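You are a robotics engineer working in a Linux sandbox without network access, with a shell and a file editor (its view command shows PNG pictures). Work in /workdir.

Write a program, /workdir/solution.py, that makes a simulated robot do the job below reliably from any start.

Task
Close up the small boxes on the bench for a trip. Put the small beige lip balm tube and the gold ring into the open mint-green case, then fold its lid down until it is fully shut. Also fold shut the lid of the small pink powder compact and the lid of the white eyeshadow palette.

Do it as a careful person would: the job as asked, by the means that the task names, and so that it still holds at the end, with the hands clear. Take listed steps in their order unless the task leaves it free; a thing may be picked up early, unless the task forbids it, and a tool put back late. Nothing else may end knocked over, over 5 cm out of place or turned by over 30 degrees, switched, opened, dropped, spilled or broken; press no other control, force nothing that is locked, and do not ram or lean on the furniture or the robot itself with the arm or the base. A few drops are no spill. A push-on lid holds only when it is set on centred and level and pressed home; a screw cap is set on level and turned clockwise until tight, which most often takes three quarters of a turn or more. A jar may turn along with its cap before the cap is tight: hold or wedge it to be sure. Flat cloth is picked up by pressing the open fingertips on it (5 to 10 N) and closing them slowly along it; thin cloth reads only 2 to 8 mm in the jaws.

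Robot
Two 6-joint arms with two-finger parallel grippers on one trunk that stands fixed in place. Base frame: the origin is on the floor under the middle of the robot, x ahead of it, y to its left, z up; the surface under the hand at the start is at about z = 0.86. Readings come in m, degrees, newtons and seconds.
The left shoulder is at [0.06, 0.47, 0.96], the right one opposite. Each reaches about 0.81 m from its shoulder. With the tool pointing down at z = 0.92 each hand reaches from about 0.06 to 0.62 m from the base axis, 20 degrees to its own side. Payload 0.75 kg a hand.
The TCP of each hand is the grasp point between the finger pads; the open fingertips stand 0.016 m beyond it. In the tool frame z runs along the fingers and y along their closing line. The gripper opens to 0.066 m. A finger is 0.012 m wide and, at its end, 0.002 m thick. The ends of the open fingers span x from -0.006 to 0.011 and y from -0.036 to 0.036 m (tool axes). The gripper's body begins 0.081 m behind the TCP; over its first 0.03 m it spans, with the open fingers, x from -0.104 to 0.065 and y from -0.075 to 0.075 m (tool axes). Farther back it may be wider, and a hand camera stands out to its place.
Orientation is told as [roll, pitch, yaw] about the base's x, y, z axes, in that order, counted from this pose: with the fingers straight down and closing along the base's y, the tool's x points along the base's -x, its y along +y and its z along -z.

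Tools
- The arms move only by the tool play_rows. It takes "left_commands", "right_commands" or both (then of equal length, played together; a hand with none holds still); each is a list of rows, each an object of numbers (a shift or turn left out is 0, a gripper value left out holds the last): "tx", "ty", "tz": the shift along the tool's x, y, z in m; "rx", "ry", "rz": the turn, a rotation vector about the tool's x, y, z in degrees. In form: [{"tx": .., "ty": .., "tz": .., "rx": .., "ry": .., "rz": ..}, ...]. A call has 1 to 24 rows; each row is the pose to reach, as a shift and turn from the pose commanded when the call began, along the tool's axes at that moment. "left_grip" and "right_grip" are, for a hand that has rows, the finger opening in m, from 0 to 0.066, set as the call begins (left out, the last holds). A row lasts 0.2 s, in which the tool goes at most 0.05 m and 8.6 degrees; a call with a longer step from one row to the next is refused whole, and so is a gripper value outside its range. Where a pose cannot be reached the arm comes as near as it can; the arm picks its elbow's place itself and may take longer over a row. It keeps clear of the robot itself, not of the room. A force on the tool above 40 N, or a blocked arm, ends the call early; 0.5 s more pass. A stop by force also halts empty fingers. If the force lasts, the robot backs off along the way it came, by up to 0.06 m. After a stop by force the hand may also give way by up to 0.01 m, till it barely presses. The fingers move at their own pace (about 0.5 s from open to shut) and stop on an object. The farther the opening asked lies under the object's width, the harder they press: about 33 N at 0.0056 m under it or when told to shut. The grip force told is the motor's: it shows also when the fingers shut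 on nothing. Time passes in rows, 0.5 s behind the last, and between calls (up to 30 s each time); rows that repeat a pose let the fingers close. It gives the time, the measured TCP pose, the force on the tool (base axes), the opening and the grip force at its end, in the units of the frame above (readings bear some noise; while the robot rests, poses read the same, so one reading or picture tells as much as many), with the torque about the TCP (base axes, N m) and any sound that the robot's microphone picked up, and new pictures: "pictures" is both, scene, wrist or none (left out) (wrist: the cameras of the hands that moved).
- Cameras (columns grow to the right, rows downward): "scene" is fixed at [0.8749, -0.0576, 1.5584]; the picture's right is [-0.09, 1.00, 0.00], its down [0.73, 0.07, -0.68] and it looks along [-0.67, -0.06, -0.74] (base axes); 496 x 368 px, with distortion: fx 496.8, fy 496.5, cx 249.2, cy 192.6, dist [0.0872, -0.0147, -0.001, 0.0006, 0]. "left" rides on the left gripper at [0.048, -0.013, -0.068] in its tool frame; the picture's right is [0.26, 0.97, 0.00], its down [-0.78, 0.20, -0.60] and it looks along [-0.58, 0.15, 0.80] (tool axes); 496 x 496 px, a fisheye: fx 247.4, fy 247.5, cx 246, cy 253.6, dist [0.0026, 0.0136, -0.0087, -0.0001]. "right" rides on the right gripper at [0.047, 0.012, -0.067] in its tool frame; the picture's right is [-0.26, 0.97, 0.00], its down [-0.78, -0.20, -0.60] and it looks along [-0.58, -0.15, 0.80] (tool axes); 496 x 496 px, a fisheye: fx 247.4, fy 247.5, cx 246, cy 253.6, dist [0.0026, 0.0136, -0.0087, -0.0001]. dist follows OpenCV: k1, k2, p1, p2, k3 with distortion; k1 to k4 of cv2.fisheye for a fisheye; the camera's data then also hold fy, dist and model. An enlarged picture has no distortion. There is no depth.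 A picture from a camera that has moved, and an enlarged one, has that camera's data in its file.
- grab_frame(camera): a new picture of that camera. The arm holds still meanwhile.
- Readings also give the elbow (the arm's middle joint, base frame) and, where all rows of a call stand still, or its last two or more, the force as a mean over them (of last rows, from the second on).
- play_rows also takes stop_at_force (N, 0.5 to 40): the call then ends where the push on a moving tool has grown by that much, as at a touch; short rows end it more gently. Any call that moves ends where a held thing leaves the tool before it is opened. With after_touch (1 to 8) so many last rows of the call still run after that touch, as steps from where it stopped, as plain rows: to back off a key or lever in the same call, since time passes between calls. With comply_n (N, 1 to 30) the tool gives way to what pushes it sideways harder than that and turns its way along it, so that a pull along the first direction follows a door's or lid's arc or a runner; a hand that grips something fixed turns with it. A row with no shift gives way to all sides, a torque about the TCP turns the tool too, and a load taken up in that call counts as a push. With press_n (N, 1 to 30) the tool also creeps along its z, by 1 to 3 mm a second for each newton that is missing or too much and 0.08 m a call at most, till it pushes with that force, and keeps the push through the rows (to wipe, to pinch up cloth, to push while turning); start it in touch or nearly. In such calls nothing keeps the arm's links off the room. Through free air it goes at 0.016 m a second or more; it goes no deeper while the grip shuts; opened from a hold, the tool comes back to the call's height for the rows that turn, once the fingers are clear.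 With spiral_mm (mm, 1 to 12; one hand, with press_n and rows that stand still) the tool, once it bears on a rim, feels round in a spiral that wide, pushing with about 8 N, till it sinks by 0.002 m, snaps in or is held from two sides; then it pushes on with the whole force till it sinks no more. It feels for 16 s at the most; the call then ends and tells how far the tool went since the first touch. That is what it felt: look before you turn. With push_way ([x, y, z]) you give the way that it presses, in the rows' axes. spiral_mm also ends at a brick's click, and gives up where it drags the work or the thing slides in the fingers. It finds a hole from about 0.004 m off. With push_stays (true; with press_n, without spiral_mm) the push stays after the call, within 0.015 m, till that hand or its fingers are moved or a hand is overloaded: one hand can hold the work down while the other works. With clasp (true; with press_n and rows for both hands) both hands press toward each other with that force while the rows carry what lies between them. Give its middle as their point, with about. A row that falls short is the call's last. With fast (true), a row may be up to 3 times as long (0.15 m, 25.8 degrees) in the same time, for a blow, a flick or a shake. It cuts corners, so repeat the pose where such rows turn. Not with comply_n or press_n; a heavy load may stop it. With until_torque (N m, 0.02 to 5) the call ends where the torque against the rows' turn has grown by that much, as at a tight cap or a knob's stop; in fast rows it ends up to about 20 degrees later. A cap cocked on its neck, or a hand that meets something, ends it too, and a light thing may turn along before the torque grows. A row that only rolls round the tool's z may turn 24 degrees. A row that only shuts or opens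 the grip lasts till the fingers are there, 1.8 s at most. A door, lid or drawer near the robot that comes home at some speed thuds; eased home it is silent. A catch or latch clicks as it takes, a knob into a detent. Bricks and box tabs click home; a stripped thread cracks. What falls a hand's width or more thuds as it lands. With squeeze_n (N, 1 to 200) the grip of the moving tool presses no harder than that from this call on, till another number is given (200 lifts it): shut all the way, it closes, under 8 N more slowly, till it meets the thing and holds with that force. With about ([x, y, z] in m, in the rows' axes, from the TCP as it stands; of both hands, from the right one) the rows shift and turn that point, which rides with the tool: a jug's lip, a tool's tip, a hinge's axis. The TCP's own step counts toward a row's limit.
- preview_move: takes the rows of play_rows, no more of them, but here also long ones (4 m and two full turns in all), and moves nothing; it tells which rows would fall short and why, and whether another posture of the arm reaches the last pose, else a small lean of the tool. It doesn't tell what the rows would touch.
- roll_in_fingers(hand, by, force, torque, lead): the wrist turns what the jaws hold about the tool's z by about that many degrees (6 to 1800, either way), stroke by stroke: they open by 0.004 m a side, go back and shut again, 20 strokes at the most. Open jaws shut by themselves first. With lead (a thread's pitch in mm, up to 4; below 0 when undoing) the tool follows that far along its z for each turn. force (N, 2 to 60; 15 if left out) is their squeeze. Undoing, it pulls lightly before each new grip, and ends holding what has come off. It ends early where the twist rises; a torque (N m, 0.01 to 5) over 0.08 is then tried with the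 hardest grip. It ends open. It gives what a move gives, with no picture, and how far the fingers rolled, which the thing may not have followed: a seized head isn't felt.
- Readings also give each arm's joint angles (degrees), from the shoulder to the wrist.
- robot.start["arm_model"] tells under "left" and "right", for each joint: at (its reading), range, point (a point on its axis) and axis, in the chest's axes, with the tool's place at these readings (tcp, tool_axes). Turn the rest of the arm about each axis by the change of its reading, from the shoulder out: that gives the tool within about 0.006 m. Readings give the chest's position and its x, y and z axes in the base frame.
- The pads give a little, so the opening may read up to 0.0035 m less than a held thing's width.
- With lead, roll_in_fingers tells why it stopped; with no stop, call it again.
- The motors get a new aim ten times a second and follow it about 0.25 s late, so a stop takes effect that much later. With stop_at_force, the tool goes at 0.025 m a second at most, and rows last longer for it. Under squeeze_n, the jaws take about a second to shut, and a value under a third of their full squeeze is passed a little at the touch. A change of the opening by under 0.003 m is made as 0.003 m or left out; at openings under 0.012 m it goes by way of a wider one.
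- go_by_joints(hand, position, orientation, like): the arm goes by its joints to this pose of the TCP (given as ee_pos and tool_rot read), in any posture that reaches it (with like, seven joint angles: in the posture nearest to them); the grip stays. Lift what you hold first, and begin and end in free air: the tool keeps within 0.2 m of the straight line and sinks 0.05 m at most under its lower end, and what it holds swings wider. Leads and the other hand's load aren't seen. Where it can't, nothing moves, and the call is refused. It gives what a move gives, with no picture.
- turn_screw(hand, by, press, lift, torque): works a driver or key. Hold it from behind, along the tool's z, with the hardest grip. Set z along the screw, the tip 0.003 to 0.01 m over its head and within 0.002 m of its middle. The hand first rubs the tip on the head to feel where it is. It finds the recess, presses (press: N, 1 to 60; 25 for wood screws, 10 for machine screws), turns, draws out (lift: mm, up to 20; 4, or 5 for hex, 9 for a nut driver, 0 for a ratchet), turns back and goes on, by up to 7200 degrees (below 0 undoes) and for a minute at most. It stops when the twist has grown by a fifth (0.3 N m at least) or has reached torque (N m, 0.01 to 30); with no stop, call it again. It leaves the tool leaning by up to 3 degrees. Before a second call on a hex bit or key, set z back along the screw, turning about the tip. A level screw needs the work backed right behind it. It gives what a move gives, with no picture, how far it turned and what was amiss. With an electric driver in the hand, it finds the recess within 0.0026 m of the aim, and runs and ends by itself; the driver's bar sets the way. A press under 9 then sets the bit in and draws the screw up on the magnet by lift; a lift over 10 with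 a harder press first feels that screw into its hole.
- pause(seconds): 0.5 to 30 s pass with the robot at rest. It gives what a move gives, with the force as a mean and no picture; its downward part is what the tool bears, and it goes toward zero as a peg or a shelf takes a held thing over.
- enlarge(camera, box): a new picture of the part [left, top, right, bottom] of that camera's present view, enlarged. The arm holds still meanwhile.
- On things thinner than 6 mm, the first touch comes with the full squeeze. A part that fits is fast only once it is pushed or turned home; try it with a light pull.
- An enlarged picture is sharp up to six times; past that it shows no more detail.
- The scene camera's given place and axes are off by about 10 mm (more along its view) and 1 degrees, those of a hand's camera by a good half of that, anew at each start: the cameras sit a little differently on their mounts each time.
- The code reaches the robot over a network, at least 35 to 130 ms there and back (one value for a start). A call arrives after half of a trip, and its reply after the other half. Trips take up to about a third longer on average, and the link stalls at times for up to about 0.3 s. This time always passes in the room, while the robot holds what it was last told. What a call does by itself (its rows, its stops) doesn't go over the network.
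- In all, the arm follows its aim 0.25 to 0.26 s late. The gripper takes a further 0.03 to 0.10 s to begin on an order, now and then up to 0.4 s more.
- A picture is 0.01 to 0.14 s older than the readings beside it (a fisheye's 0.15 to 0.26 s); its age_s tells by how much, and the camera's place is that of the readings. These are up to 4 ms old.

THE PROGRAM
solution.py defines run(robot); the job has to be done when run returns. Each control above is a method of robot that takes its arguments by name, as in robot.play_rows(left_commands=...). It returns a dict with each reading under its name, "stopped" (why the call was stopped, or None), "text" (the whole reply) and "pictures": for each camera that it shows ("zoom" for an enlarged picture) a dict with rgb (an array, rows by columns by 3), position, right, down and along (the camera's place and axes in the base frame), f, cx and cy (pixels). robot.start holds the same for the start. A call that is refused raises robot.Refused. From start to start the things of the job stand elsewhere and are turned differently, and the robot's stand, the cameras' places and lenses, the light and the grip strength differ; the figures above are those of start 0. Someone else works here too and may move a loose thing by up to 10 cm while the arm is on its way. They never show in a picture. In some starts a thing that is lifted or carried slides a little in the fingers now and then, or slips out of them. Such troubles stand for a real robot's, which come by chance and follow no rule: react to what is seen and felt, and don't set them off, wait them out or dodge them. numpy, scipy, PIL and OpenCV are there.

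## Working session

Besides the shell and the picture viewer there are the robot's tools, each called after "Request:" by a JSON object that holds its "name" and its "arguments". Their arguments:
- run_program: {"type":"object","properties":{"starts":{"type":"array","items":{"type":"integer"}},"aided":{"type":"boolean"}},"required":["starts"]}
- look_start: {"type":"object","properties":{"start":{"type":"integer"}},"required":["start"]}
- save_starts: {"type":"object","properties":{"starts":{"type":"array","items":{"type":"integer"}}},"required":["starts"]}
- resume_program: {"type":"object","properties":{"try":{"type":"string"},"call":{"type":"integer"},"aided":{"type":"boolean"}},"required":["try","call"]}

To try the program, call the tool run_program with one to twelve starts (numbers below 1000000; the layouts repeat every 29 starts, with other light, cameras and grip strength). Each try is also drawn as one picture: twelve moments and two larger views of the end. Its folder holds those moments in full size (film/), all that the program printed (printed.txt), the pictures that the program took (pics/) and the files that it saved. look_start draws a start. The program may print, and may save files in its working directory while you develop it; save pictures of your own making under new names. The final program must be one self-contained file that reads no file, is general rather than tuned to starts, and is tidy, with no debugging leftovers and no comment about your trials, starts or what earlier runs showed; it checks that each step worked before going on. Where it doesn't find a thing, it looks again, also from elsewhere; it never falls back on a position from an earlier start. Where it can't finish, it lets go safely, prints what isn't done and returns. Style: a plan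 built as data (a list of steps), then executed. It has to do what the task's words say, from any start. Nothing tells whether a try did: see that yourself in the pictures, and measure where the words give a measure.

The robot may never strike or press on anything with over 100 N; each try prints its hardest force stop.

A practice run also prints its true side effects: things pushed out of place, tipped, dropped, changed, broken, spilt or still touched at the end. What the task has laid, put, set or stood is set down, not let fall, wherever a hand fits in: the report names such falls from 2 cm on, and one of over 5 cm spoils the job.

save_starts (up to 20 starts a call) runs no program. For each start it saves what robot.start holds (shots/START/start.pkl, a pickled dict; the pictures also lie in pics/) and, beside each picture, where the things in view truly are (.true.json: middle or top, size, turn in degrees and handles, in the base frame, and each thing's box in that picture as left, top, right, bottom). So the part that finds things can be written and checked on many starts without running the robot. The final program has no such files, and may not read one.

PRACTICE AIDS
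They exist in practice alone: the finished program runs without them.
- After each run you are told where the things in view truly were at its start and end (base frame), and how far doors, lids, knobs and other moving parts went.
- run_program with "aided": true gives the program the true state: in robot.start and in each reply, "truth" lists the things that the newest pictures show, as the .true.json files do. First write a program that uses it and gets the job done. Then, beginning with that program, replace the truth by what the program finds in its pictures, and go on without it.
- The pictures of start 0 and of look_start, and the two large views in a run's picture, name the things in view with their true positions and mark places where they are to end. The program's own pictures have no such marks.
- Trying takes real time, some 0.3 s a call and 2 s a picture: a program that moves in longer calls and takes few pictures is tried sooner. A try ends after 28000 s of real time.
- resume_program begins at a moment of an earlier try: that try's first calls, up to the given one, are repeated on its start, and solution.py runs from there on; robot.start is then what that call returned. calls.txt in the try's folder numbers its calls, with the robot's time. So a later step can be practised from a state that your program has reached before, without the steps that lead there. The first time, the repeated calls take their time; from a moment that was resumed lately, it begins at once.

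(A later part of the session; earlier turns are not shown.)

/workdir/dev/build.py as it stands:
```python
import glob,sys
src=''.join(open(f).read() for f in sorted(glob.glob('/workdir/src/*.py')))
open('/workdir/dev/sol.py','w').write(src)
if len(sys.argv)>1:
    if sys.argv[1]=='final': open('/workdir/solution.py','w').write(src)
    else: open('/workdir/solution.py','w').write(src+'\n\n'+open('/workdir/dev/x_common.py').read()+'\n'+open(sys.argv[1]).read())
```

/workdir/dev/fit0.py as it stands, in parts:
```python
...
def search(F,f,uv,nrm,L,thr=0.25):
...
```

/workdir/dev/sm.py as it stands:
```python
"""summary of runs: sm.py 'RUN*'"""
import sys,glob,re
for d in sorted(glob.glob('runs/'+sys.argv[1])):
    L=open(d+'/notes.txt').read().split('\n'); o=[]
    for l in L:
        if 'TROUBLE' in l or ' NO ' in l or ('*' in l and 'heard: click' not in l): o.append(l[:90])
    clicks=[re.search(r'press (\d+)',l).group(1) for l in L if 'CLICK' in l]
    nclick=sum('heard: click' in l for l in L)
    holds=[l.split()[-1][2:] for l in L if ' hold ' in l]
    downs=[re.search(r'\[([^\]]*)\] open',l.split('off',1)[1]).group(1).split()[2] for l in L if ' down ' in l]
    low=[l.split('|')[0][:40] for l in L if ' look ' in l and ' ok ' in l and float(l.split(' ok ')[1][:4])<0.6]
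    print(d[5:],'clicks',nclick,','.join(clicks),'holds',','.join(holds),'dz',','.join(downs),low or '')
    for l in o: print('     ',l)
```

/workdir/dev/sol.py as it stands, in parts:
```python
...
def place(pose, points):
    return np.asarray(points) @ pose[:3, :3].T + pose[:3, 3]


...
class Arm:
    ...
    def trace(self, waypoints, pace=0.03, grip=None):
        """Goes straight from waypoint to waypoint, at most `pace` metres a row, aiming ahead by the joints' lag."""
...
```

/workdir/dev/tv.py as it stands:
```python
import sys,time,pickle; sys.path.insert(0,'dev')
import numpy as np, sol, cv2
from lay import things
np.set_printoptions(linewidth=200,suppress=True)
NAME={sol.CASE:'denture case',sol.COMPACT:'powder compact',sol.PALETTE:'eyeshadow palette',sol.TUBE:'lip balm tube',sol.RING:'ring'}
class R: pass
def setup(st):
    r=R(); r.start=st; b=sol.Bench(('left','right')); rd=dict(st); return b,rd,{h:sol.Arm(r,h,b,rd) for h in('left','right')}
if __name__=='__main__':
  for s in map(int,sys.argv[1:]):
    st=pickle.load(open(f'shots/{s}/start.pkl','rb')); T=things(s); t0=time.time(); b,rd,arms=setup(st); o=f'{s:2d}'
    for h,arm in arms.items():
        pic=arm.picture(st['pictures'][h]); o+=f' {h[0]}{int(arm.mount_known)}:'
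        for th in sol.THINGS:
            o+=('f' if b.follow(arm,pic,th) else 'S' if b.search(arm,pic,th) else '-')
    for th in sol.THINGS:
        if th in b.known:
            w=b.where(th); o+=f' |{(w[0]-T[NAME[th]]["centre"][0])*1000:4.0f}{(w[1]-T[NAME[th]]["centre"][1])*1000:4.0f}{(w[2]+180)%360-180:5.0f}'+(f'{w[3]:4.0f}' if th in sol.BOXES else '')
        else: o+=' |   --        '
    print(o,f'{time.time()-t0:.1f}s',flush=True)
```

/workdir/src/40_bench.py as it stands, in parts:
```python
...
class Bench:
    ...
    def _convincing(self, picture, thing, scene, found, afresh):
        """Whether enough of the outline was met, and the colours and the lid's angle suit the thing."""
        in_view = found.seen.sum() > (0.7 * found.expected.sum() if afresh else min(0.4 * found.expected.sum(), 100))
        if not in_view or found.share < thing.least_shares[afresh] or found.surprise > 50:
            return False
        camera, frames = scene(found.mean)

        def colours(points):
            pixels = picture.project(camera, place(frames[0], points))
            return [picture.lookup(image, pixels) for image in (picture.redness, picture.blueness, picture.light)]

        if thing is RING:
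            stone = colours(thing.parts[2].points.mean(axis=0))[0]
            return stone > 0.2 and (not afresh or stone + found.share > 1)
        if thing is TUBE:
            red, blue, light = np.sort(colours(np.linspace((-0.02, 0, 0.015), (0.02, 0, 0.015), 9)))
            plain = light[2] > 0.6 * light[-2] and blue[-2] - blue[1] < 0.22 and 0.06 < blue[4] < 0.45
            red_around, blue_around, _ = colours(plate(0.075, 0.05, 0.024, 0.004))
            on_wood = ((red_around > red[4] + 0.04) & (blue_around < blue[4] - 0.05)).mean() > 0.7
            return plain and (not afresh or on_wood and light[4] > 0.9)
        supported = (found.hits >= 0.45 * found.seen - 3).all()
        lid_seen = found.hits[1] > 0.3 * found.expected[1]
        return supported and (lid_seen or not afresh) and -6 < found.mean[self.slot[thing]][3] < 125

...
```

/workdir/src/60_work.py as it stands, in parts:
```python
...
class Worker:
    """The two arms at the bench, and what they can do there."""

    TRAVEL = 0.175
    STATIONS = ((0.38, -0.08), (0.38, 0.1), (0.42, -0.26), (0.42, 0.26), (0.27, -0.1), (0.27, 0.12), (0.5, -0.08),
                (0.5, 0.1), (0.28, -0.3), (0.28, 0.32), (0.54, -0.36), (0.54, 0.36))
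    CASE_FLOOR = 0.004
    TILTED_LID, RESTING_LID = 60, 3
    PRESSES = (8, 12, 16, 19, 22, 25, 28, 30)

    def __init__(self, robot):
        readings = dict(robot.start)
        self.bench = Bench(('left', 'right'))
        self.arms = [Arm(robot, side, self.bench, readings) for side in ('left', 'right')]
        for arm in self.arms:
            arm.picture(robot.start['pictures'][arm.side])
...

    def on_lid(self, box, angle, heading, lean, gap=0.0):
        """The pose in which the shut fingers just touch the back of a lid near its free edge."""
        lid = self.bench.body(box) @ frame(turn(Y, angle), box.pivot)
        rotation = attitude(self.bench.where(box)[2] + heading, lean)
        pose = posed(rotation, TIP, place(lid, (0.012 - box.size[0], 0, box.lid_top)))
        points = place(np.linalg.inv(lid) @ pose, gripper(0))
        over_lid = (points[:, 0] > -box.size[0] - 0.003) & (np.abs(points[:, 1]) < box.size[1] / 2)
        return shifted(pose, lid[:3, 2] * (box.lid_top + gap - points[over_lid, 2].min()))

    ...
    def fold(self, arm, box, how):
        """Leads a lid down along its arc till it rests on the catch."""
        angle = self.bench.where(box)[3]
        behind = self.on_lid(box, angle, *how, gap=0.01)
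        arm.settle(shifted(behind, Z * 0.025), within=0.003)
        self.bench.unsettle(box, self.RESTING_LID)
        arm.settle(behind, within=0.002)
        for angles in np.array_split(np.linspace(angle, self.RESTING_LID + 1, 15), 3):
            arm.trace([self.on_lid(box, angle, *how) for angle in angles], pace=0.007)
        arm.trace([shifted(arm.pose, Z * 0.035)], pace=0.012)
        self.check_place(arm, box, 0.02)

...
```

View /workdir/dev/m.png

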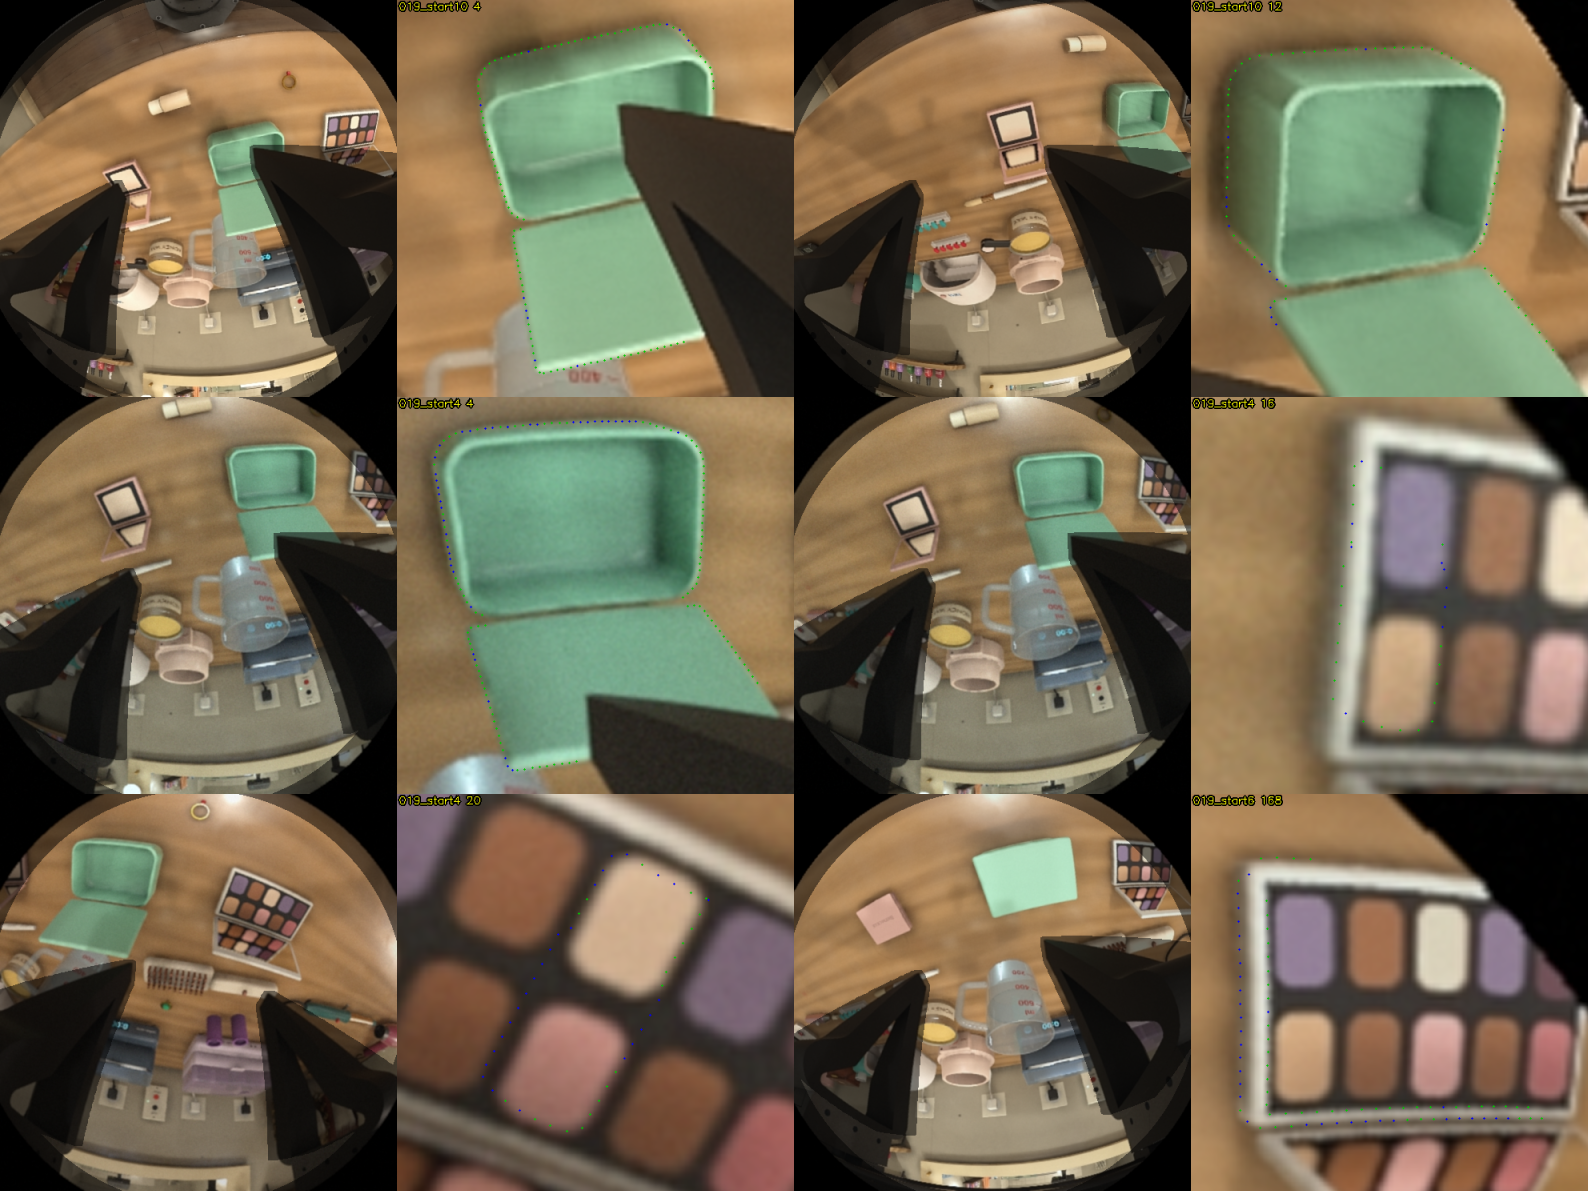

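```bash
cd /workdir && cat >> dev/sm.py <<'EOF'
    import numpy as np
    for l in L:
        m=re.search(r'truth: (.*?) \[(.*?)\] -> \[(.*?)\]',l)
        if m:
            a,b=(np.array(m.group(k).split(),float) for k in (2,3))
            if (np.linalg.norm(a-b)>0.012 and abs(a[2]-b[2])<0.002 and (a[2]<0.872 or 'case' in l)) or a[2]-b[2]>0.03: print('      MOVE',l[:100])
EOF
python3 dev/sm.py '01[89]*' | grep -v -e ' NO ' -e TROUBLE
```

```text
018_start0 clicks 3 19,16,8 holds 0218,0218,0233,0229 dz -0.,0.9,3.1,1.3,1.9,0.5,-1. ['[54] look r ring ok 0.59 0s h1.1 ']
018_start1 clicks 2 16,8 holds 0219,0219 dz 1.8,-0.6,-3.,-5.4 ['[11] look r lip  ok 0.57 0s h-1.0 ', '[15] look r lip  ok 0.55 0s h-0.1 ']
018_start16 clicks 3 12,8 holds 0219,0219,0219,0219 dz 0.6,0.4,1.9,0.,-1.6,-1. ['[61] look l ring ok 0.59 0s h0.5 ']
019_start1 clicks 3 16,16,8 holds 0219,0219,0219,0218 dz -0.,-0.6,1.4,-0.8,-2.8,-0.6,-4.2 
019_start10 clicks 3 19,12,8 holds 0219,0219,0219,0219 dz 0.5,-0.2,1.9,-0.4,-1.7,-2.4,-3. 
019_start4 clicks 3 19,12 holds 0221,0221,0218,0216 dz -1.,-0.3,1.5,-0.5,-5.,-1.4 
019_start6 clicks 3 16,12,12 holds 022,0191,022,022 dz -0.5,-0.5,2.2,0.2,-1.2,-1.3,-3.7 
019_start8 clicks 3 16,8 holds 0219,0219,0217,0217 dz -2.4,-0.8,-0.3,-0.4,-3.,-0.9,-1.1 
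019_start9 clicks 3 16,12,12 holds 0218,0218,0218,0218 dz 1.3,0.1,1.8,0.6,-0.4,-0.1,-0.7 
```

Request:
{"name": "run_program", "arguments": {"starts": [12,13,14,15,17,19], "aided": true}}

```text
start 12: the program ran to its end; ended at 322 s after 218 calls; force stops 0; side effects: none; picture: runs/020_start12/film.png
truly, at the start (base frame, m): lip balm tube middle [0.3, -0.032, 0.87], turned -90.0 degrees; denture case middle [0.4, 0.05, 0.88], turned -90.0 degrees; ring middle [0.308, 0.13, 0.863], turned -90.0 degrees; denture case lid middle [0.448, 0.05, 0.938], turned to 100.0 degrees (shut 0.0, open 105.0); pink powder compact lid middle [0.439, -0.15, 0.901], turned to 100.0 degrees (shut 0.0, open 115.0); white eyeshadow palette lid middle [0.444, 0.25, 0.905], turned to 100.0 degrees (shut 0.0, open 115.0); powder compact middle [0.4, -0.15, 0.865], turned -90.0 degrees; eyeshadow palette middle [0.4, 0.25, 0.865], turned -90.0 degrees; straightening brush middle [0.549, 0.225, 0.877], turned -84.0 degrees; measuring jug middle [0.568, -0.02, 0.925], turned -120.0 degrees; gel brush middle [0.525, -0.195, 0.865], turned -86.0 degrees; honey wax tin middle [0.621, -0.194, 0.89], turned -110.0 degrees; heated roller middle [0.65, 0.32, 0.891], turned -90.0 degrees; pendant middle [0.655, 0.16, 0.864], turned 82.0 degrees; heated roller middle [0.67, 0.27, 0.891], turned -90.0 degrees
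truly, at the end (base frame, m): denture case middle [0.398, 0.053, 0.88], turned -91.0 degrees; denture case lid middle [0.397, 0.053, 0.904], turned to -0.0 degrees (shut 0.0, open 105.0); pink powder compact lid middle [0.385, -0.152, 0.873], turned to -0.0 degrees (shut 0.0, open 115.0); white eyeshadow palette lid middle [0.393, 0.25, 0.873], turned to -0.0 degrees (shut 0.0, open 115.0); eyeshadow palette middle [0.394, 0.25, 0.865], turned -89.0 degrees; buffing bit middle [0.553, -0.455, 0.871], turned to 0.0 degrees (shut 0.0, open 360.0); straightening brush switch middle [0.544, 0.28, 0.89], slid to 0.0 (shut 0.0, open 0.012); nail tip stand middle [0.55, -0.37, 0.873], turned -90.0 degrees; nail buffer middle [0.539, -0.535, 0.872], turned 80.0 degrees; curling wand middle [0.545, 0.585, 0.877], turned 93.0 degrees; powder compact middle [0.386, -0.152, 0.865], turned -89.0 degrees; straightening brush middle [0.549, 0.225, 0.877], turned -84.0 degrees; gel brush middle [0.525, -0.195, 0.865], turned -86.0 degrees; nail polish cap middle [0.63, -0.56, 0.919], turned -74.0 degrees; heated roller middle [0.65, 0.32, 0.891], turned -90.0 degrees; nail polish cap middle [0.66, -0.51, 0.919], turned -91.0 degrees
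truly, parts that move: denture case lid turns from 0 (shut) to 105 (open) degrees: 100 at the start, -0 to 100.1 on the way, -0 at the end; pink powder compact lid turns from 0 (shut) to 115 (open) degrees: 100 at the start, -0 to 100.6 on the way, -0 at the end; white eyeshadow palette lid turns from 0 (shut) to 115 (open) degrees: 100 at the start, -0 to 100 on the way, -0 at the end; straightening brush switch slides from 0 (shut) to 12 (open) mm: 0 at the start, 0 to 0 on the way, 0 at the end; buffing bit turns from 0 (shut) to 360 (open) degrees: 0 at the start, 0 to 0 on the way, 0 at the end; curling wand switch slides from 0 (shut) to 12 (open) mm: -0 at the start, -0 to -0 on the way, -0 at the end; ultrasonic cleaner lid turns from 0 (shut) to 100 (open) degrees: -0 at the start, -0 to -0 on the way, -0 at the end; ultrasonic start button slides from 0 (shut) to 3 (open) mm: -0 at the start, -0 to -0 on the way, -0 at the end
All done.

start 13: the program ran to its end; ended at 345 s after 210 calls; force stops 0; side effects: none; picture: runs/020_start13/film.png
truly, at the start (base frame, m): lip balm tube middle [0.25, -0.132, 0.87], turned -90.0 degrees; denture case middle [0.35, -0.05, 0.88], turned -90.0 degrees; ring middle [0.258, 0.03, 0.863], turned -90.0 degrees; denture case lid middle [0.398, -0.05, 0.938], turned to 100.0 degrees (shut 0.0, open 105.0); pink powder compact lid middle [0.389, -0.25, 0.901], turned to 100.0 degrees (shut 0.0, open 115.0); white eyeshadow palette lid middle [0.394, 0.15, 0.905], turned to 100.0 degrees (shut 0.0, open 115.0); powder compact middle [0.35, -0.25, 0.865], turned -90.0 degrees; eyeshadow palette middle [0.35, 0.15, 0.865], turned -90.0 degrees; measuring jug middle [0.518, -0.121, 0.925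], turned -120.0 degrees; gel brush middle [0.475, -0.295, 0.865], turned -86.0 degrees; straightening brush switch middle [0.494, 0.18, 0.89], slid to 0.0 (shut 0.0, open 0.012); straightening brush middle [0.5, 0.125, 0.877], turned -84.0 degrees; honey wax tin middle [0.571, -0.294, 0.89], turned -110.0 degrees; heated roller middle [0.6, 0.22, 0.891], turned -90.0 degrees; pendant middle [0.605, 0.06, 0.864], turned 82.0 degrees; heated roller middle [0.62, 0.17, 0.891], turned -90.0 degrees
truly, at the end (base frame, m): denture case middle [0.35, -0.05, 0.88], turned -90.0 degrees; denture case lid middle [0.349, -0.05, 0.904], turned to -0.0 degrees (shut 0.0, open 105.0); pink powder compact lid middle [0.347, -0.25, 0.873], turned to -0.0 degrees (shut 0.0, open 115.0); white eyeshadow palette lid middle [0.346, 0.151, 0.873], turned to -0.0 degrees (shut 0.0, open 115.0); powder compact middle [0.348, -0.249, 0.865], turned -89.0 degrees; curling wand middle [0.495, 0.485, 0.877], turned 93.0 degrees; nail tip stand middle [0.5, -0.47, 0.873], turned -90.0 degrees; gel brush middle [0.475, -0.295, 0.865], turned -86.0 degrees; buffing bit middle [0.503, -0.555, 0.871], turned to 0.0 degrees (shut 0.0, open 360.0); eyeshadow palette middle [0.347, 0.151, 0.865], turned -91.0 degrees; nail buffer middle [0.489, -0.635, 0.872], turned 80.0 degrees; straightening brush switch middle [0.494, 0.18, 0.89], slid to 0.0 (shut 0.0, open 0.012); nail tip stand middle [0.59, -0.46, 0.873], turned -86.0 degrees; honey wax tin middle [0.571, -0.294, 0.89], turned -110.0 degrees; nail polish cap middle [0.61, -0.61, 0.919], turned -91.0 degrees; nail gel pot middle [0.63, -0.375, 0.871], turned -90.0 degrees
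truly, parts that move: denture case lid turns from 0 (shut) to 105 (open) degrees: 100 at the start, -0 to 100.1 on the way, -0 at the end; pink powder compact lid turns from 0 (shut) to 115 (open) degrees: 100 at the start, -0 to 100 on the way, -0 at the end; white eyeshadow palette lid turns from 0 (shut) to 115 (open) degrees: 100 at the start, -0 to 100 on the way, -0 at the end; straightening brush switch slides from 0 (shut) to 12 (open) mm: 0 at the start, 0 to 0 on the way, 0 at the end; ultrasonic start button slides from 0 (shut) to 3 (open) mm: -0 at the start, -0 to -0 on the way, -0 at the end; buffing bit turns from 0 (shut) to 360 (open) degrees: 0 at the start, 0 to 0 on the way, 0 at the end; nail buffer switch slides from 0 (shut) to 12 (open) mm: 0 at the start, 0 to 0 on the way, 0 at the end; curling wand switch slides from 0 (shut) to 12 (open) mm: -0 at the start, -0 to -0 on the way, -0 at the end
All done.

start 14: the program ran to its end; ended at 353 s after 210 calls; force stops 0; side effects: none; picture: runs/020_start14/film.png
truly, at the start (base frame, m): lip balm tube middle [0.35, -0.132, 0.87], turned -90.0 degrees; denture case middle [0.45, -0.05, 0.88], turned -90.0 degrees; ring middle [0.358, 0.03, 0.863], turned -90.0 degrees; denture case lid middle [0.498, -0.05, 0.938], turned to 100.0 degrees (shut 0.0, open 105.0); pink powder compact lid middle [0.489, -0.25, 0.901], turned to 100.0 degrees (shut 0.0, open 115.0); white eyeshadow palette lid middle [0.494, 0.15, 0.905], turned to 100.0 degrees (shut 0.0, open 115.0); eyeshadow palette middle [0.45, 0.15, 0.865], turned -90.0 degrees; powder compact middle [0.45, -0.25, 0.865], turned -90.0 degrees; straightening brush middle [0.6, 0.125, 0.877], turned -84.0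 degrees; straightening brush switch middle [0.594, 0.18, 0.89], slid to 0.0 (shut 0.0, open 0.012); measuring jug middle [0.618, -0.121, 0.925], turned -120.0 degrees; gel brush middle [0.575, -0.295, 0.865], turned -86.0 degrees
truly, at the end (base frame, m): denture case middle [0.453, -0.047, 0.88], turned -90.0 degrees; denture case lid middle [0.452, -0.047, 0.904], turned to -0.0 degrees (shut 0.0, open 105.0); pink powder compact lid middle [0.428, -0.249, 0.873], turned to -0.0 degrees (shut 0.0, open 115.0); white eyeshadow palette lid middle [0.45, 0.147, 0.873], turned to -0.0 degrees (shut 0.0, open 115.0); powder compact middle [0.429, -0.249, 0.865], turned -89.0 degrees; curling wand middle [0.595, 0.485, 0.877], turned 93.0 degrees; eyeshadow palette middle [0.451, 0.147, 0.865], turned -91.0 degrees; nail tip stand middle [0.6, -0.47, 0.873], turned -90.0 degrees; gel brush middle [0.575, -0.295, 0.865], turned -86.0 degrees; buffing bit middle [0.603, -0.555, 0.871], turned to 0.0 degrees (shut 0.0, open 360.0); nail buffer middle [0.589, -0.635, 0.872], turned 80.0 degrees; straightening brush switch middle [0.594, 0.18, 0.89], slid to 0.0 (shut 0.0, open 0.012)
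truly, parts that move: denture case lid turns from 0 (shut) to 105 (open) degrees: 100 at the start, -0 to 100.1 on the way, -0 at the end; pink powder compact lid turns from 0 (shut) to 115 (open) degrees: 100 at the start, -0 to 100.4 on the way, -0 at the end; white eyeshadow palette lid turns from 0 (shut) to 115 (open) degrees: 100 at the start, -0 to 100 on the way, -0 at the end; straightening brush switch slides from 0 (shut) to 12 (open) mm: 0 at the start, 0 to 0 on the way, 0 at the end; curling wand switch slides from 0 (shut) to 12 (open) mm: -0 at the start, -0 to -0 on the way, -0 at the end; buffing bit turns from 0 (shut) to 360 (open) degrees: 0 at the start, 0 to 0 on the way, 0 at the end; nail buffer switch slides from 0 (shut) to 12 (open) mm: 0 at the start, 0 to 0 on the way, 0 at the end; wax warmer dial turns from 0 (shut) to 140 (open) degrees: 0 at the start, 0 to 0 on the way, 0 at the end
All done.

start 15: the program ran to its end; ended at 321 s after 205 calls; force stops 0; side effects: none; picture: runs/020_start15/film.png
truly, at the start (base frame, m): lip balm tube middle [0.3, -0.132, 0.87], turned -90.0 degrees; denture case middle [0.4, -0.05, 0.88], turned -90.0 degrees; ring middle [0.308, 0.03, 0.863], turned -90.0 degrees; denture case lid middle [0.448, -0.05, 0.938], turned to 100.0 degrees (shut 0.0, open 105.0); pink powder compact lid middle [0.439, -0.25, 0.901], turned to 100.0 degrees (shut 0.0, open 115.0); white eyeshadow palette lid middle [0.444, 0.15, 0.905], turned to 100.0 degrees (shut 0.0, open 115.0); eyeshadow palette middle [0.4, 0.15, 0.865], turned -90.0 degrees; powder compact middle [0.4, -0.25, 0.865], turned -90.0 degrees; straightening brush switch middle [0.544, 0.18, 0.89], slid to 0.0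 (shut 0.0, open 0.012); straightening brush middle [0.55, 0.125, 0.877], turned -84.0 degrees; gel brush middle [0.525, -0.295, 0.865], turned -86.0 degrees; measuring jug middle [0.568, -0.121, 0.925], turned -120.0 degrees; honey wax tin middle [0.621, -0.294, 0.89], turned -110.0 degrees; pendant middle [0.655, 0.06, 0.864], turned 82.0 degrees; heated roller middle [0.65, 0.22, 0.891], turned -90.0 degrees; nail tip stand middle [0.55, -0.47, 0.873], turned -90.0 degrees
truly, at the end (base frame, m): denture case middle [0.403, -0.049, 0.88], turned -90.0 degrees; denture case lid middle [0.402, -0.049, 0.904], turned to -0.0 degrees (shut 0.0, open 105.0); pink powder compact lid middle [0.392, -0.251, 0.873], turned to -0.0 degrees (shut 0.0, open 115.0); white eyeshadow palette lid middle [0.396, 0.152, 0.873], turned to -0.0 degrees (shut 0.0, open 115.0); powder compact middle [0.393, -0.251, 0.865], turned -89.0 degrees; curling wand switch middle [0.548, 0.433, 0.896], slid to -0.0 (shut 0.0, open 0.012); curling wand middle [0.545, 0.485, 0.877], turned 93.0 degrees; nail tip stand middle [0.55, -0.47, 0.873], turned -90.0 degrees; gel brush middle [0.525, -0.295, 0.865], turned -86.0 degrees; eyeshadow palette middle [0.397, 0.152, 0.865], turned -90.0 degrees; buffing bit middle [0.553, -0.555, 0.871], turned to 0.0 degrees (shut 0.0, open 360.0); nail buffer middle [0.539, -0.635, 0.872], turned 80.0 degrees; straightening brush switch middle [0.544, 0.18, 0.89], slid to 0.0 (shut 0.0, open 0.012); nail tip stand middle [0.64, -0.46, 0.873], turned -86.0 degrees; honey wax tin middle [0.621, -0.294, 0.89], turned -110.0 degrees
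truly, parts that move: denture case lid turns from 0 (shut) to 105 (open) degrees: 100 at the start, -0 to 100.2 on the way, -0 at the end; pink powder compact lid turns from 0 (shut) to 115 (open) degrees: 100 at the start, -0 to 100 on the way, -0 at the end; white eyeshadow palette lid turns from 0 (shut) to 115 (open) degrees: 100 at the start, -0 to 100 on the way, -0 at the end; straightening brush switch slides from 0 (shut) to 12 (open) mm: 0 at the start, 0 to 0 on the way, 0 at the end; wax warmer dial turns from 0 (shut) to 140 (open) degrees: 0 at the start, 0 to 0 on the way, 0 at the end; buffing bit turns from 0 (shut) to 360 (open) degrees: 0 at the start, 0 to 0 on the way, 0 at the end; nail buffer switch slides from 0 (shut) to 12 (open) mm: 0 at the start, 0 to 0 on the way, 0 at the end; ultrasonic start button slides from 0 (shut) to 3 (open) mm: -0 at the start, -0 to -0 on the way, -0 at the end
All done.

start 17: the program ran to its end; ended at 330 s after 206 calls; force stops 0; side effects: none; picture: runs/020_start17/film.png
truly, at the start (base frame, m): lip balm tube middle [0.3, -0.132, 0.87], turned -90.0 degrees; denture case middle [0.4, -0.05, 0.88], turned -90.0 degrees; ring middle [0.308, 0.03, 0.863], turned -90.0 degrees; denture case lid middle [0.448, -0.05, 0.938], turned to 100.0 degrees (shut 0.0, open 105.0); pink powder compact lid middle [0.439, -0.25, 0.901], turned to 100.0 degrees (shut 0.0, open 115.0); white eyeshadow palette lid middle [0.444, 0.15, 0.905], turned to 100.0 degrees (shut 0.0, open 115.0); eyeshadow palette middle [0.4, 0.15, 0.865], turned -90.0 degrees; powder compact middle [0.4, -0.25, 0.865], turned -90.0 degrees; straightening brush middle [0.55, 0.125, 0.877], turned -84.0 degrees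; measuring jug middle [0.568, -0.121, 0.925], turned -120.0 degrees; gel brush middle [0.525, -0.295, 0.865], turned -86.0 degrees; heated roller middle [0.65, 0.22, 0.891], turned -90.0 degrees; honey wax tin middle [0.621, -0.294, 0.89], turned -110.0 degrees; pendant middle [0.655, 0.06, 0.864], turned 82.0 degrees; heated roller middle [0.67, 0.17, 0.891], turned -90.0 degrees
truly, at the end (base frame, m): denture case middle [0.394, -0.054, 0.88], turned -90.0 degrees; denture case lid middle [0.393, -0.054, 0.904], turned to -0.0 degrees (shut 0.0, open 105.0); pink powder compact lid middle [0.389, -0.25, 0.873], turned to -0.0 degrees (shut 0.0, open 115.0); white eyeshadow palette lid middle [0.401, 0.149, 0.873], turned to -0.0 degrees (shut 0.0, open 115.0); powder compact middle [0.39, -0.25, 0.865], turned -89.0 degrees; curling wand middle [0.545, 0.485, 0.877], turned 93.0 degrees; nail tip stand middle [0.55, -0.47, 0.873], turned -90.0 degrees; gel brush middle [0.525, -0.295, 0.865], turned -86.0 degrees; eyeshadow palette middle [0.402, 0.149, 0.865], turned -90.0 degrees; buffing bit middle [0.553, -0.555, 0.871], turned to 0.0 degrees (shut 0.0, open 360.0); nail buffer middle [0.539, -0.635, 0.872], turned 80.0 degrees; straightening brush switch middle [0.544, 0.18, 0.89], slid to 0.0 (shut 0.0, open 0.012); nail tip stand middle [0.64, -0.46, 0.873], turned -86.0 degrees; honey wax tin middle [0.621, -0.294, 0.89], turned -110.0 degrees
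truly, parts that move: denture case lid turns from 0 (shut) to 105 (open) degrees: 100 at the start, -0 to 100.1 on the way, -0 at the end; pink powder compact lid turns from 0 (shut) to 115 (open) degrees: 100 at the start, -0 to 100.2 on the way, -0 at the end; white eyeshadow palette lid turns from 0 (shut) to 115 (open) degrees: 100 at the start, -0 to 100 on the way, -0 at the end; wax warmer dial turns from 0 (shut) to 140 (open) degrees: 0 at the start, 0 to 0 on the way, 0 at the end; curling wand switch slides from 0 (shut) to 12 (open) mm: -0 at the start, -0 to -0 on the way, -0 at the end; buffing bit turns from 0 (shut) to 360 (open) degrees: 0 at the start, 0 to 0 on the way, 0 at the end; nail buffer switch slides from 0 (shut) to 12 (open) mm: 0 at the start, 0 to 0 on the way, 0 at the end; ultrasonic start button slides from 0 (shut) to 3 (open) mm: -0 at the start, -0 to -0 on the way, -0 at the end
All done.

start 19: the program ran to its end; ended at 354 s after 229 calls; force stops 0; side effects: none; picture: runs/020_start19/film.png
truly, at the start (base frame, m): lip balm tube middle [0.25, -0.032, 0.87], turned -90.0 degrees; denture case middle [0.35, 0.05, 0.88], turned -90.0 degrees; ring middle [0.258, 0.13, 0.863], turned -90.0 degrees; denture case lid middle [0.398, 0.05, 0.938], turned to 100.0 degrees (shut 0.0, open 105.0); pink powder compact lid middle [0.389, -0.15, 0.901], turned to 100.0 degrees (shut 0.0, open 115.0); white eyeshadow palette lid middle [0.394, 0.25, 0.905], turned to 100.0 degrees (shut 0.0, open 115.0); eyeshadow palette middle [0.35, 0.25, 0.865], turned -90.0 degrees; powder compact middle [0.35, -0.15, 0.865], turned -90.0 degrees; straightening brush middle [0.5, 0.225, 0.877], turned -84.0 degrees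; straightening brush switch middle [0.494, 0.28, 0.89], slid to 0.0 (shut 0.0, open 0.012); measuring jug middle [0.518, -0.021, 0.925], turned -120.0 degrees; gel brush middle [0.475, -0.195, 0.865], turned -86.0 degrees; pendant middle [0.605, 0.16, 0.864], turned 82.0 degrees; heated roller middle [0.62, 0.27, 0.891], turned -90.0 degrees; heated roller middle [0.6, 0.32, 0.891], turned -90.0 degrees; honey wax tin middle [0.571, -0.194, 0.89], turned -110.0 degrees
truly, at the end (base frame, m): denture case middle [0.346, 0.053, 0.88], turned -92.0 degrees; denture case lid middle [0.345, 0.053, 0.904], turned to -0.0 degrees (shut 0.0, open 105.0); pink powder compact lid middle [0.343, -0.149, 0.873], turned to -0.0 degrees (shut 0.0, open 115.0); white eyeshadow palette lid middle [0.34, 0.248, 0.873], turned to -0.0 degrees (shut 0.0, open 115.0); eyeshadow palette middle [0.341, 0.248, 0.865], turned -91.0 degrees; buffing bit middle [0.503, -0.455, 0.871], turned to 0.0 degrees (shut 0.0, open 360.0); nail tip stand middle [0.5, -0.37, 0.873], turned -90.0 degrees; straightening brush switch middle [0.494, 0.28, 0.89], slid to 0.0 (shut 0.0, open 0.012); nail buffer middle [0.489, -0.535, 0.872], turned 80.0 degrees; curling wand middle [0.495, 0.585, 0.877], turned 93.0 degrees; powder compact middle [0.344, -0.149, 0.865], turned -89.0 degrees; gel brush middle [0.475, -0.195, 0.865], turned -86.0 degrees; straightening brush middle [0.5, 0.225, 0.877], turned -84.0 degrees; nail polish cap middle [0.58, -0.56, 0.919], turned -74.0 degrees; nail polish cap middle [0.61, -0.51, 0.919], turned -91.0 degrees; heated roller middle [0.6, 0.32, 0.891], turned -90.0 degrees
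truly, parts that move: denture case lid turns from 0 (shut) to 105 (open) degrees: 100 at the start, -0 to 100.1 on the way, -0 at the end; pink powder compact lid turns from 0 (shut) to 115 (open) degrees: 100 at the start, -0 to 100 on the way, -0 at the end; white eyeshadow palette lid turns from 0 (shut) to 115 (open) degrees: 100 at the start, -0 to 100 on the way, -0 at the end; straightening brush switch slides from 0 (shut) to 12 (open) mm: 0 at the start, 0 to 0 on the way, 0 at the end; ultrasonic start button slides from 0 (shut) to 3 (open) mm: -0 at the start, -0 to -0 on the way, -0 at the end; nail buffer switch slides from 0 (shut) to 12 (open) mm: 0 at the start, 0 to 0 on the way, 0 at the end; buffing bit turns from 0 (shut) to 360 (open) degrees: 0 at the start, 0 to 0 on the way, 0 at the end; curling wand switch slides from 0 (shut) to 12 (open) mm: -0 at the start, -0 to -0 on the way, -0 at the end
All done.
```

```bash
cd /workdir; python3 dev/sm.py '020*' | grep -v ' NO '; echo; grep -h -e 'truth: powder' -e 'tilt' -e reach_over -e 'look . powd' runs/020_start14/notes.txt runs/020_start12/notes.txt runs/019_start1/notes.txt | cut -c1-120
```

```text
020_start12 clicks 3 16,12,12 holds 022,022,022,022 dz -1.4,-0.3,1.9,0.7,-3.4,-3.2,-2.1 
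020_start13 clicks 3 8,16,8 holds 0218,0218,0231,0231 dz 0.2,-0.4,0.6,0.,-1.7,-1.3,-2.2 
020_start14 clicks 3 8,16,16 holds 0221,0218,0221,0218 dz -1.,-0.3,0.1,-0.3,-1.8,-2.2,-2. 
      MOVE [143]   truth: powder compact [ 0.444 -0.251  0.865] -> [ 0.428 -0.251  0.865] yaw -89.0
020_start15 clicks 3 19,16,16 holds 022,0218,0232,023 dz -0.7,-0.2,0.7,0.3,-1.3,-1.2,-1.7 
020_start17 clicks 3 16,12,12 holds 022,022,0231,0231 dz 0.5,0.2,2.6,0.3,-1.6,-1.9,0.5 
020_start19 clicks 3 16,12,16 holds 0218,0218,0218,0218 dz -2.,0.,2.6,0.6,-2.3,0.4,-1.7 

[87]   tilt: r (90, 40) cost 5.0 awk 4.0
[99]   reach_over: r (15, 31) cost 1.7 awk 1.7
[125] look r powd ok 0.92 3s h2.2 |powd -0 4 h0 lid 99.6/100.0
[125]   tilt: r (90, 10) cost 0.2 awk 0.2
[129] look r powd ok 0.78 0s h2.0 |powd -0 3 h1 lid 99.6/100.0
[136]   truth: powder compact [ 0.45  -0.25   0.865] -> [ 0.444 -0.251  0.865] yaw -89.0
[137]   reach_over: r (0, 10) cost 0.2 awk 0.2
[141] look r powd ok 0.93 0s h1.8 |powd -2 3 h1 lid 65.6/65.7
[143]   truth: powder compact [ 0.444 -0.251  0.865] -> [ 0.428 -0.251  0.865] yaw -89.0
[147] look r powd ok 0.95F 4s h1.9 |powd -4 1 h1 lid 8.7/7.4
[160] look r powd ok 0.97 6s h1.9 |powd -3 1 h2 lid -1.2/-0.0
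[171]   tilt: l (-90, 10) cost 0.6 awk 0.2
[183]   reach_over: l (0, 10) cost 0.2 awk 0.2
[97]   tilt: l (-90, 30) cost 2.2 awk 2.2
[110]   reach_over: l (-15, 17) cost 0.8 awk 0.6
[138] look r powd ok 0.92 0s h-0.4 |powd -5 3 h-0 lid 99.9/100.0
[138]   tilt: r (90, 10) cost 0.2 awk 0.2
[142] look r powd ok 0.74 0s h-0.5 |powd -7 2 h-0 lid 99.9/100.0
[150]   truth: powder compact [ 0.4   -0.15   0.865] -> [ 0.394 -0.152  0.865] yaw -89.0
[151]   reach_over: r (0, 10) cost 0.2 awk 0.2
[155] look r powd ok 0.90 0s h-0.6 |powd -7 3 h0 lid 64.9/64.9
[159]   truth: powder compact [ 0.394 -0.152  0.865] -> [ 0.387 -0.152  0.865] yaw -90.0
[163] look r powd ok 0.87 0s h-0.5 |powd -9 0 h0 lid 5.2/3.6
[175] look r powd ok 0.97 0s h-0.3 |powd -5 5 h0 lid -1.1/-0.0
[180]   tilt: l (90, 10) cost 0.2 awk 0.2
[193]   reach_over: l (0, 10) cost 0.2 awk 0.2
[80]   tilt: r (90, 10) cost 0.2 awk 0.2
[92]   reach_over: r (0, 10) cost 0.2 awk 0.2
[122] look r powd ok 0.91 0s h5.0 |powd -4 -5 h-1 lid 99.3/100.0
[122]   tilt: r (90, 10) cost 0.2 awk 0.2
[126] look r powd ok 0.79 0s h4.0 |powd -3 -5 h-1 lid 99.3/100.0
[132]   truth: powder compact [ 0.35  -0.3    0.865] -> [ 0.343 -0.3    0.867] yaw -89.0
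[134]   reach_over: r (0, 10) cost 0.2 awk 0.2
[138] look r powd ok 0.90 0s h3.7 |powd -2 -4 h1 lid 64.8/65.5
[141]   truth: powder compact [ 0.343 -0.3    0.867] -> [ 0.334 -0.3    0.865] yaw -89.0
[145] look r powd ok 0.92 0s h3.9 |powd -6 -5 h1 lid 5.6/3.6
[158] look r powd ok 0.94 0s h4.1 |powd -2 -3 h1 lid -1.0/-0.0
[163]   tilt: l (-90, 10) cost 0.2 awk 0.2
[175]   reach_over: l (0, 10) cost 0.2 awk 0.2
```

```bash
cd /workdir
export OMP_NUM_THREADS=1 OPENBLAS_NUM_THREADS=1
t(){ (TH=012 python3 dev/tr.py runs/007_start{0,3,5,7} > dev/o1.txt & TH=012 python3 dev/tr.py runs/007_start{11,16,18,22} > dev/o2.txt; wait); grep -h -e wrong -e '^{' dev/o1.txt dev/o2.txt | cut -c1-150; }
python3 dev/build.py; t
sed -i 's/found.seen.sum() > (0.7 \* found.expected.sum() if afresh/found.seen.sum() > (0.6 * found.expected.sum() if afresh/' src/40_bench.py; python3 dev/build.py; t
```

```text
  wrong runs/007_start5 6 pink powder compact [ 0.007  0.    -0.481 14.123]
{'mint-gre': '+23 m1 X0 ', 'pink pow': '+16 m4 X1 ', 'white ey': '+14 m4 X0 ', 'lip balm': '+0 m0 X0 ', 'gold rin': '+0 m0 X0 '}
  wrong runs/007_start16 6 pink powder compact [  0.036  -0.018 271.005  -7.231]
{'mint-gre': '+16 m3 X0 ', 'pink pow': '+15 m4 X1 ', 'white ey': '+13 m2 X0 ', 'lip balm': '+0 m0 X0 ', 'gold rin': '+0 m0 X0 '}
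  wrong runs/007_start5 6 pink powder compact [ 0.007  0.    -0.481 14.123]
{'mint-gre': '+24 m1 X0 ', 'pink pow': '+16 m4 X1 ', 'white ey': '+16 m4 X0 ', 'lip balm': '+0 m0 X0 ', 'gold rin': '+0 m0 X0 '}
  wrong runs/007_start16 6 pink powder compact [  0.036  -0.018 271.005  -7.231]
{'mint-gre': '+22 m3 X0 ', 'pink pow': '+15 m4 X1 ', 'white ey': '+13 m2 X0 ', 'lip balm': '+0 m0 X0 ', 'gold rin': '+0 m0 X0 '}
```

```bash
cd /workdir && python3 - <<'EOF'
p='src/60_work.py'; s=open(p).read()
s=s.replace("TILTED_LID, RESTING_LID = 60, 3","TILTED_LID, RESTING_LID = 53, 3")
s=s.replace('''    def on_lid(self, box, angle, heading, lean, gap=0.0):
        """The pose in which the shut fingers just touch the back of a lid near its free edge."""''','''    def on_lid(self, box, angle, heading, lean, gap=0.0, inset=0.012):
        """The pose in which the shut fingers just touch the back of a lid, `inset` from its free edge."""''')
s=s.replace("place(lid, (0.012 - box.size[0], 0, box.lid_top))","place(lid, (inset - box.size[0], 0, box.lid_top))")
s=s.replace('''        """Leads a lid down along its arc till it rests on the catch."""''','''        """Leads a lid down till it rests on the catch. Rubbing toward the hinge keeps the box from sliding."""''')
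s=s.replace("""        for angles in np.array_split(np.linspace(angle, self.RESTING_LID + 1, 15), 3):
            arm.trace([self.on_lid(box, angle, *how) for angle in angles], pace=0.007)
""","""        arc = zip(np.linspace(angle, self.RESTING_LID + 1, 15), np.minimum(np.linspace(0.012, 0.03, 15), 0.02))
        poses = [self.on_lid(box, angle, *how, inset=inset) for angle, inset in arc]
        for first in (0, 5, 10):
            arm.trace(poses[first:first + 5], pace=0.007)
""")
open(p,'w').write(s)
EOF
python3 dev/build.py dev/x0.py
```

```text
(no output)
```

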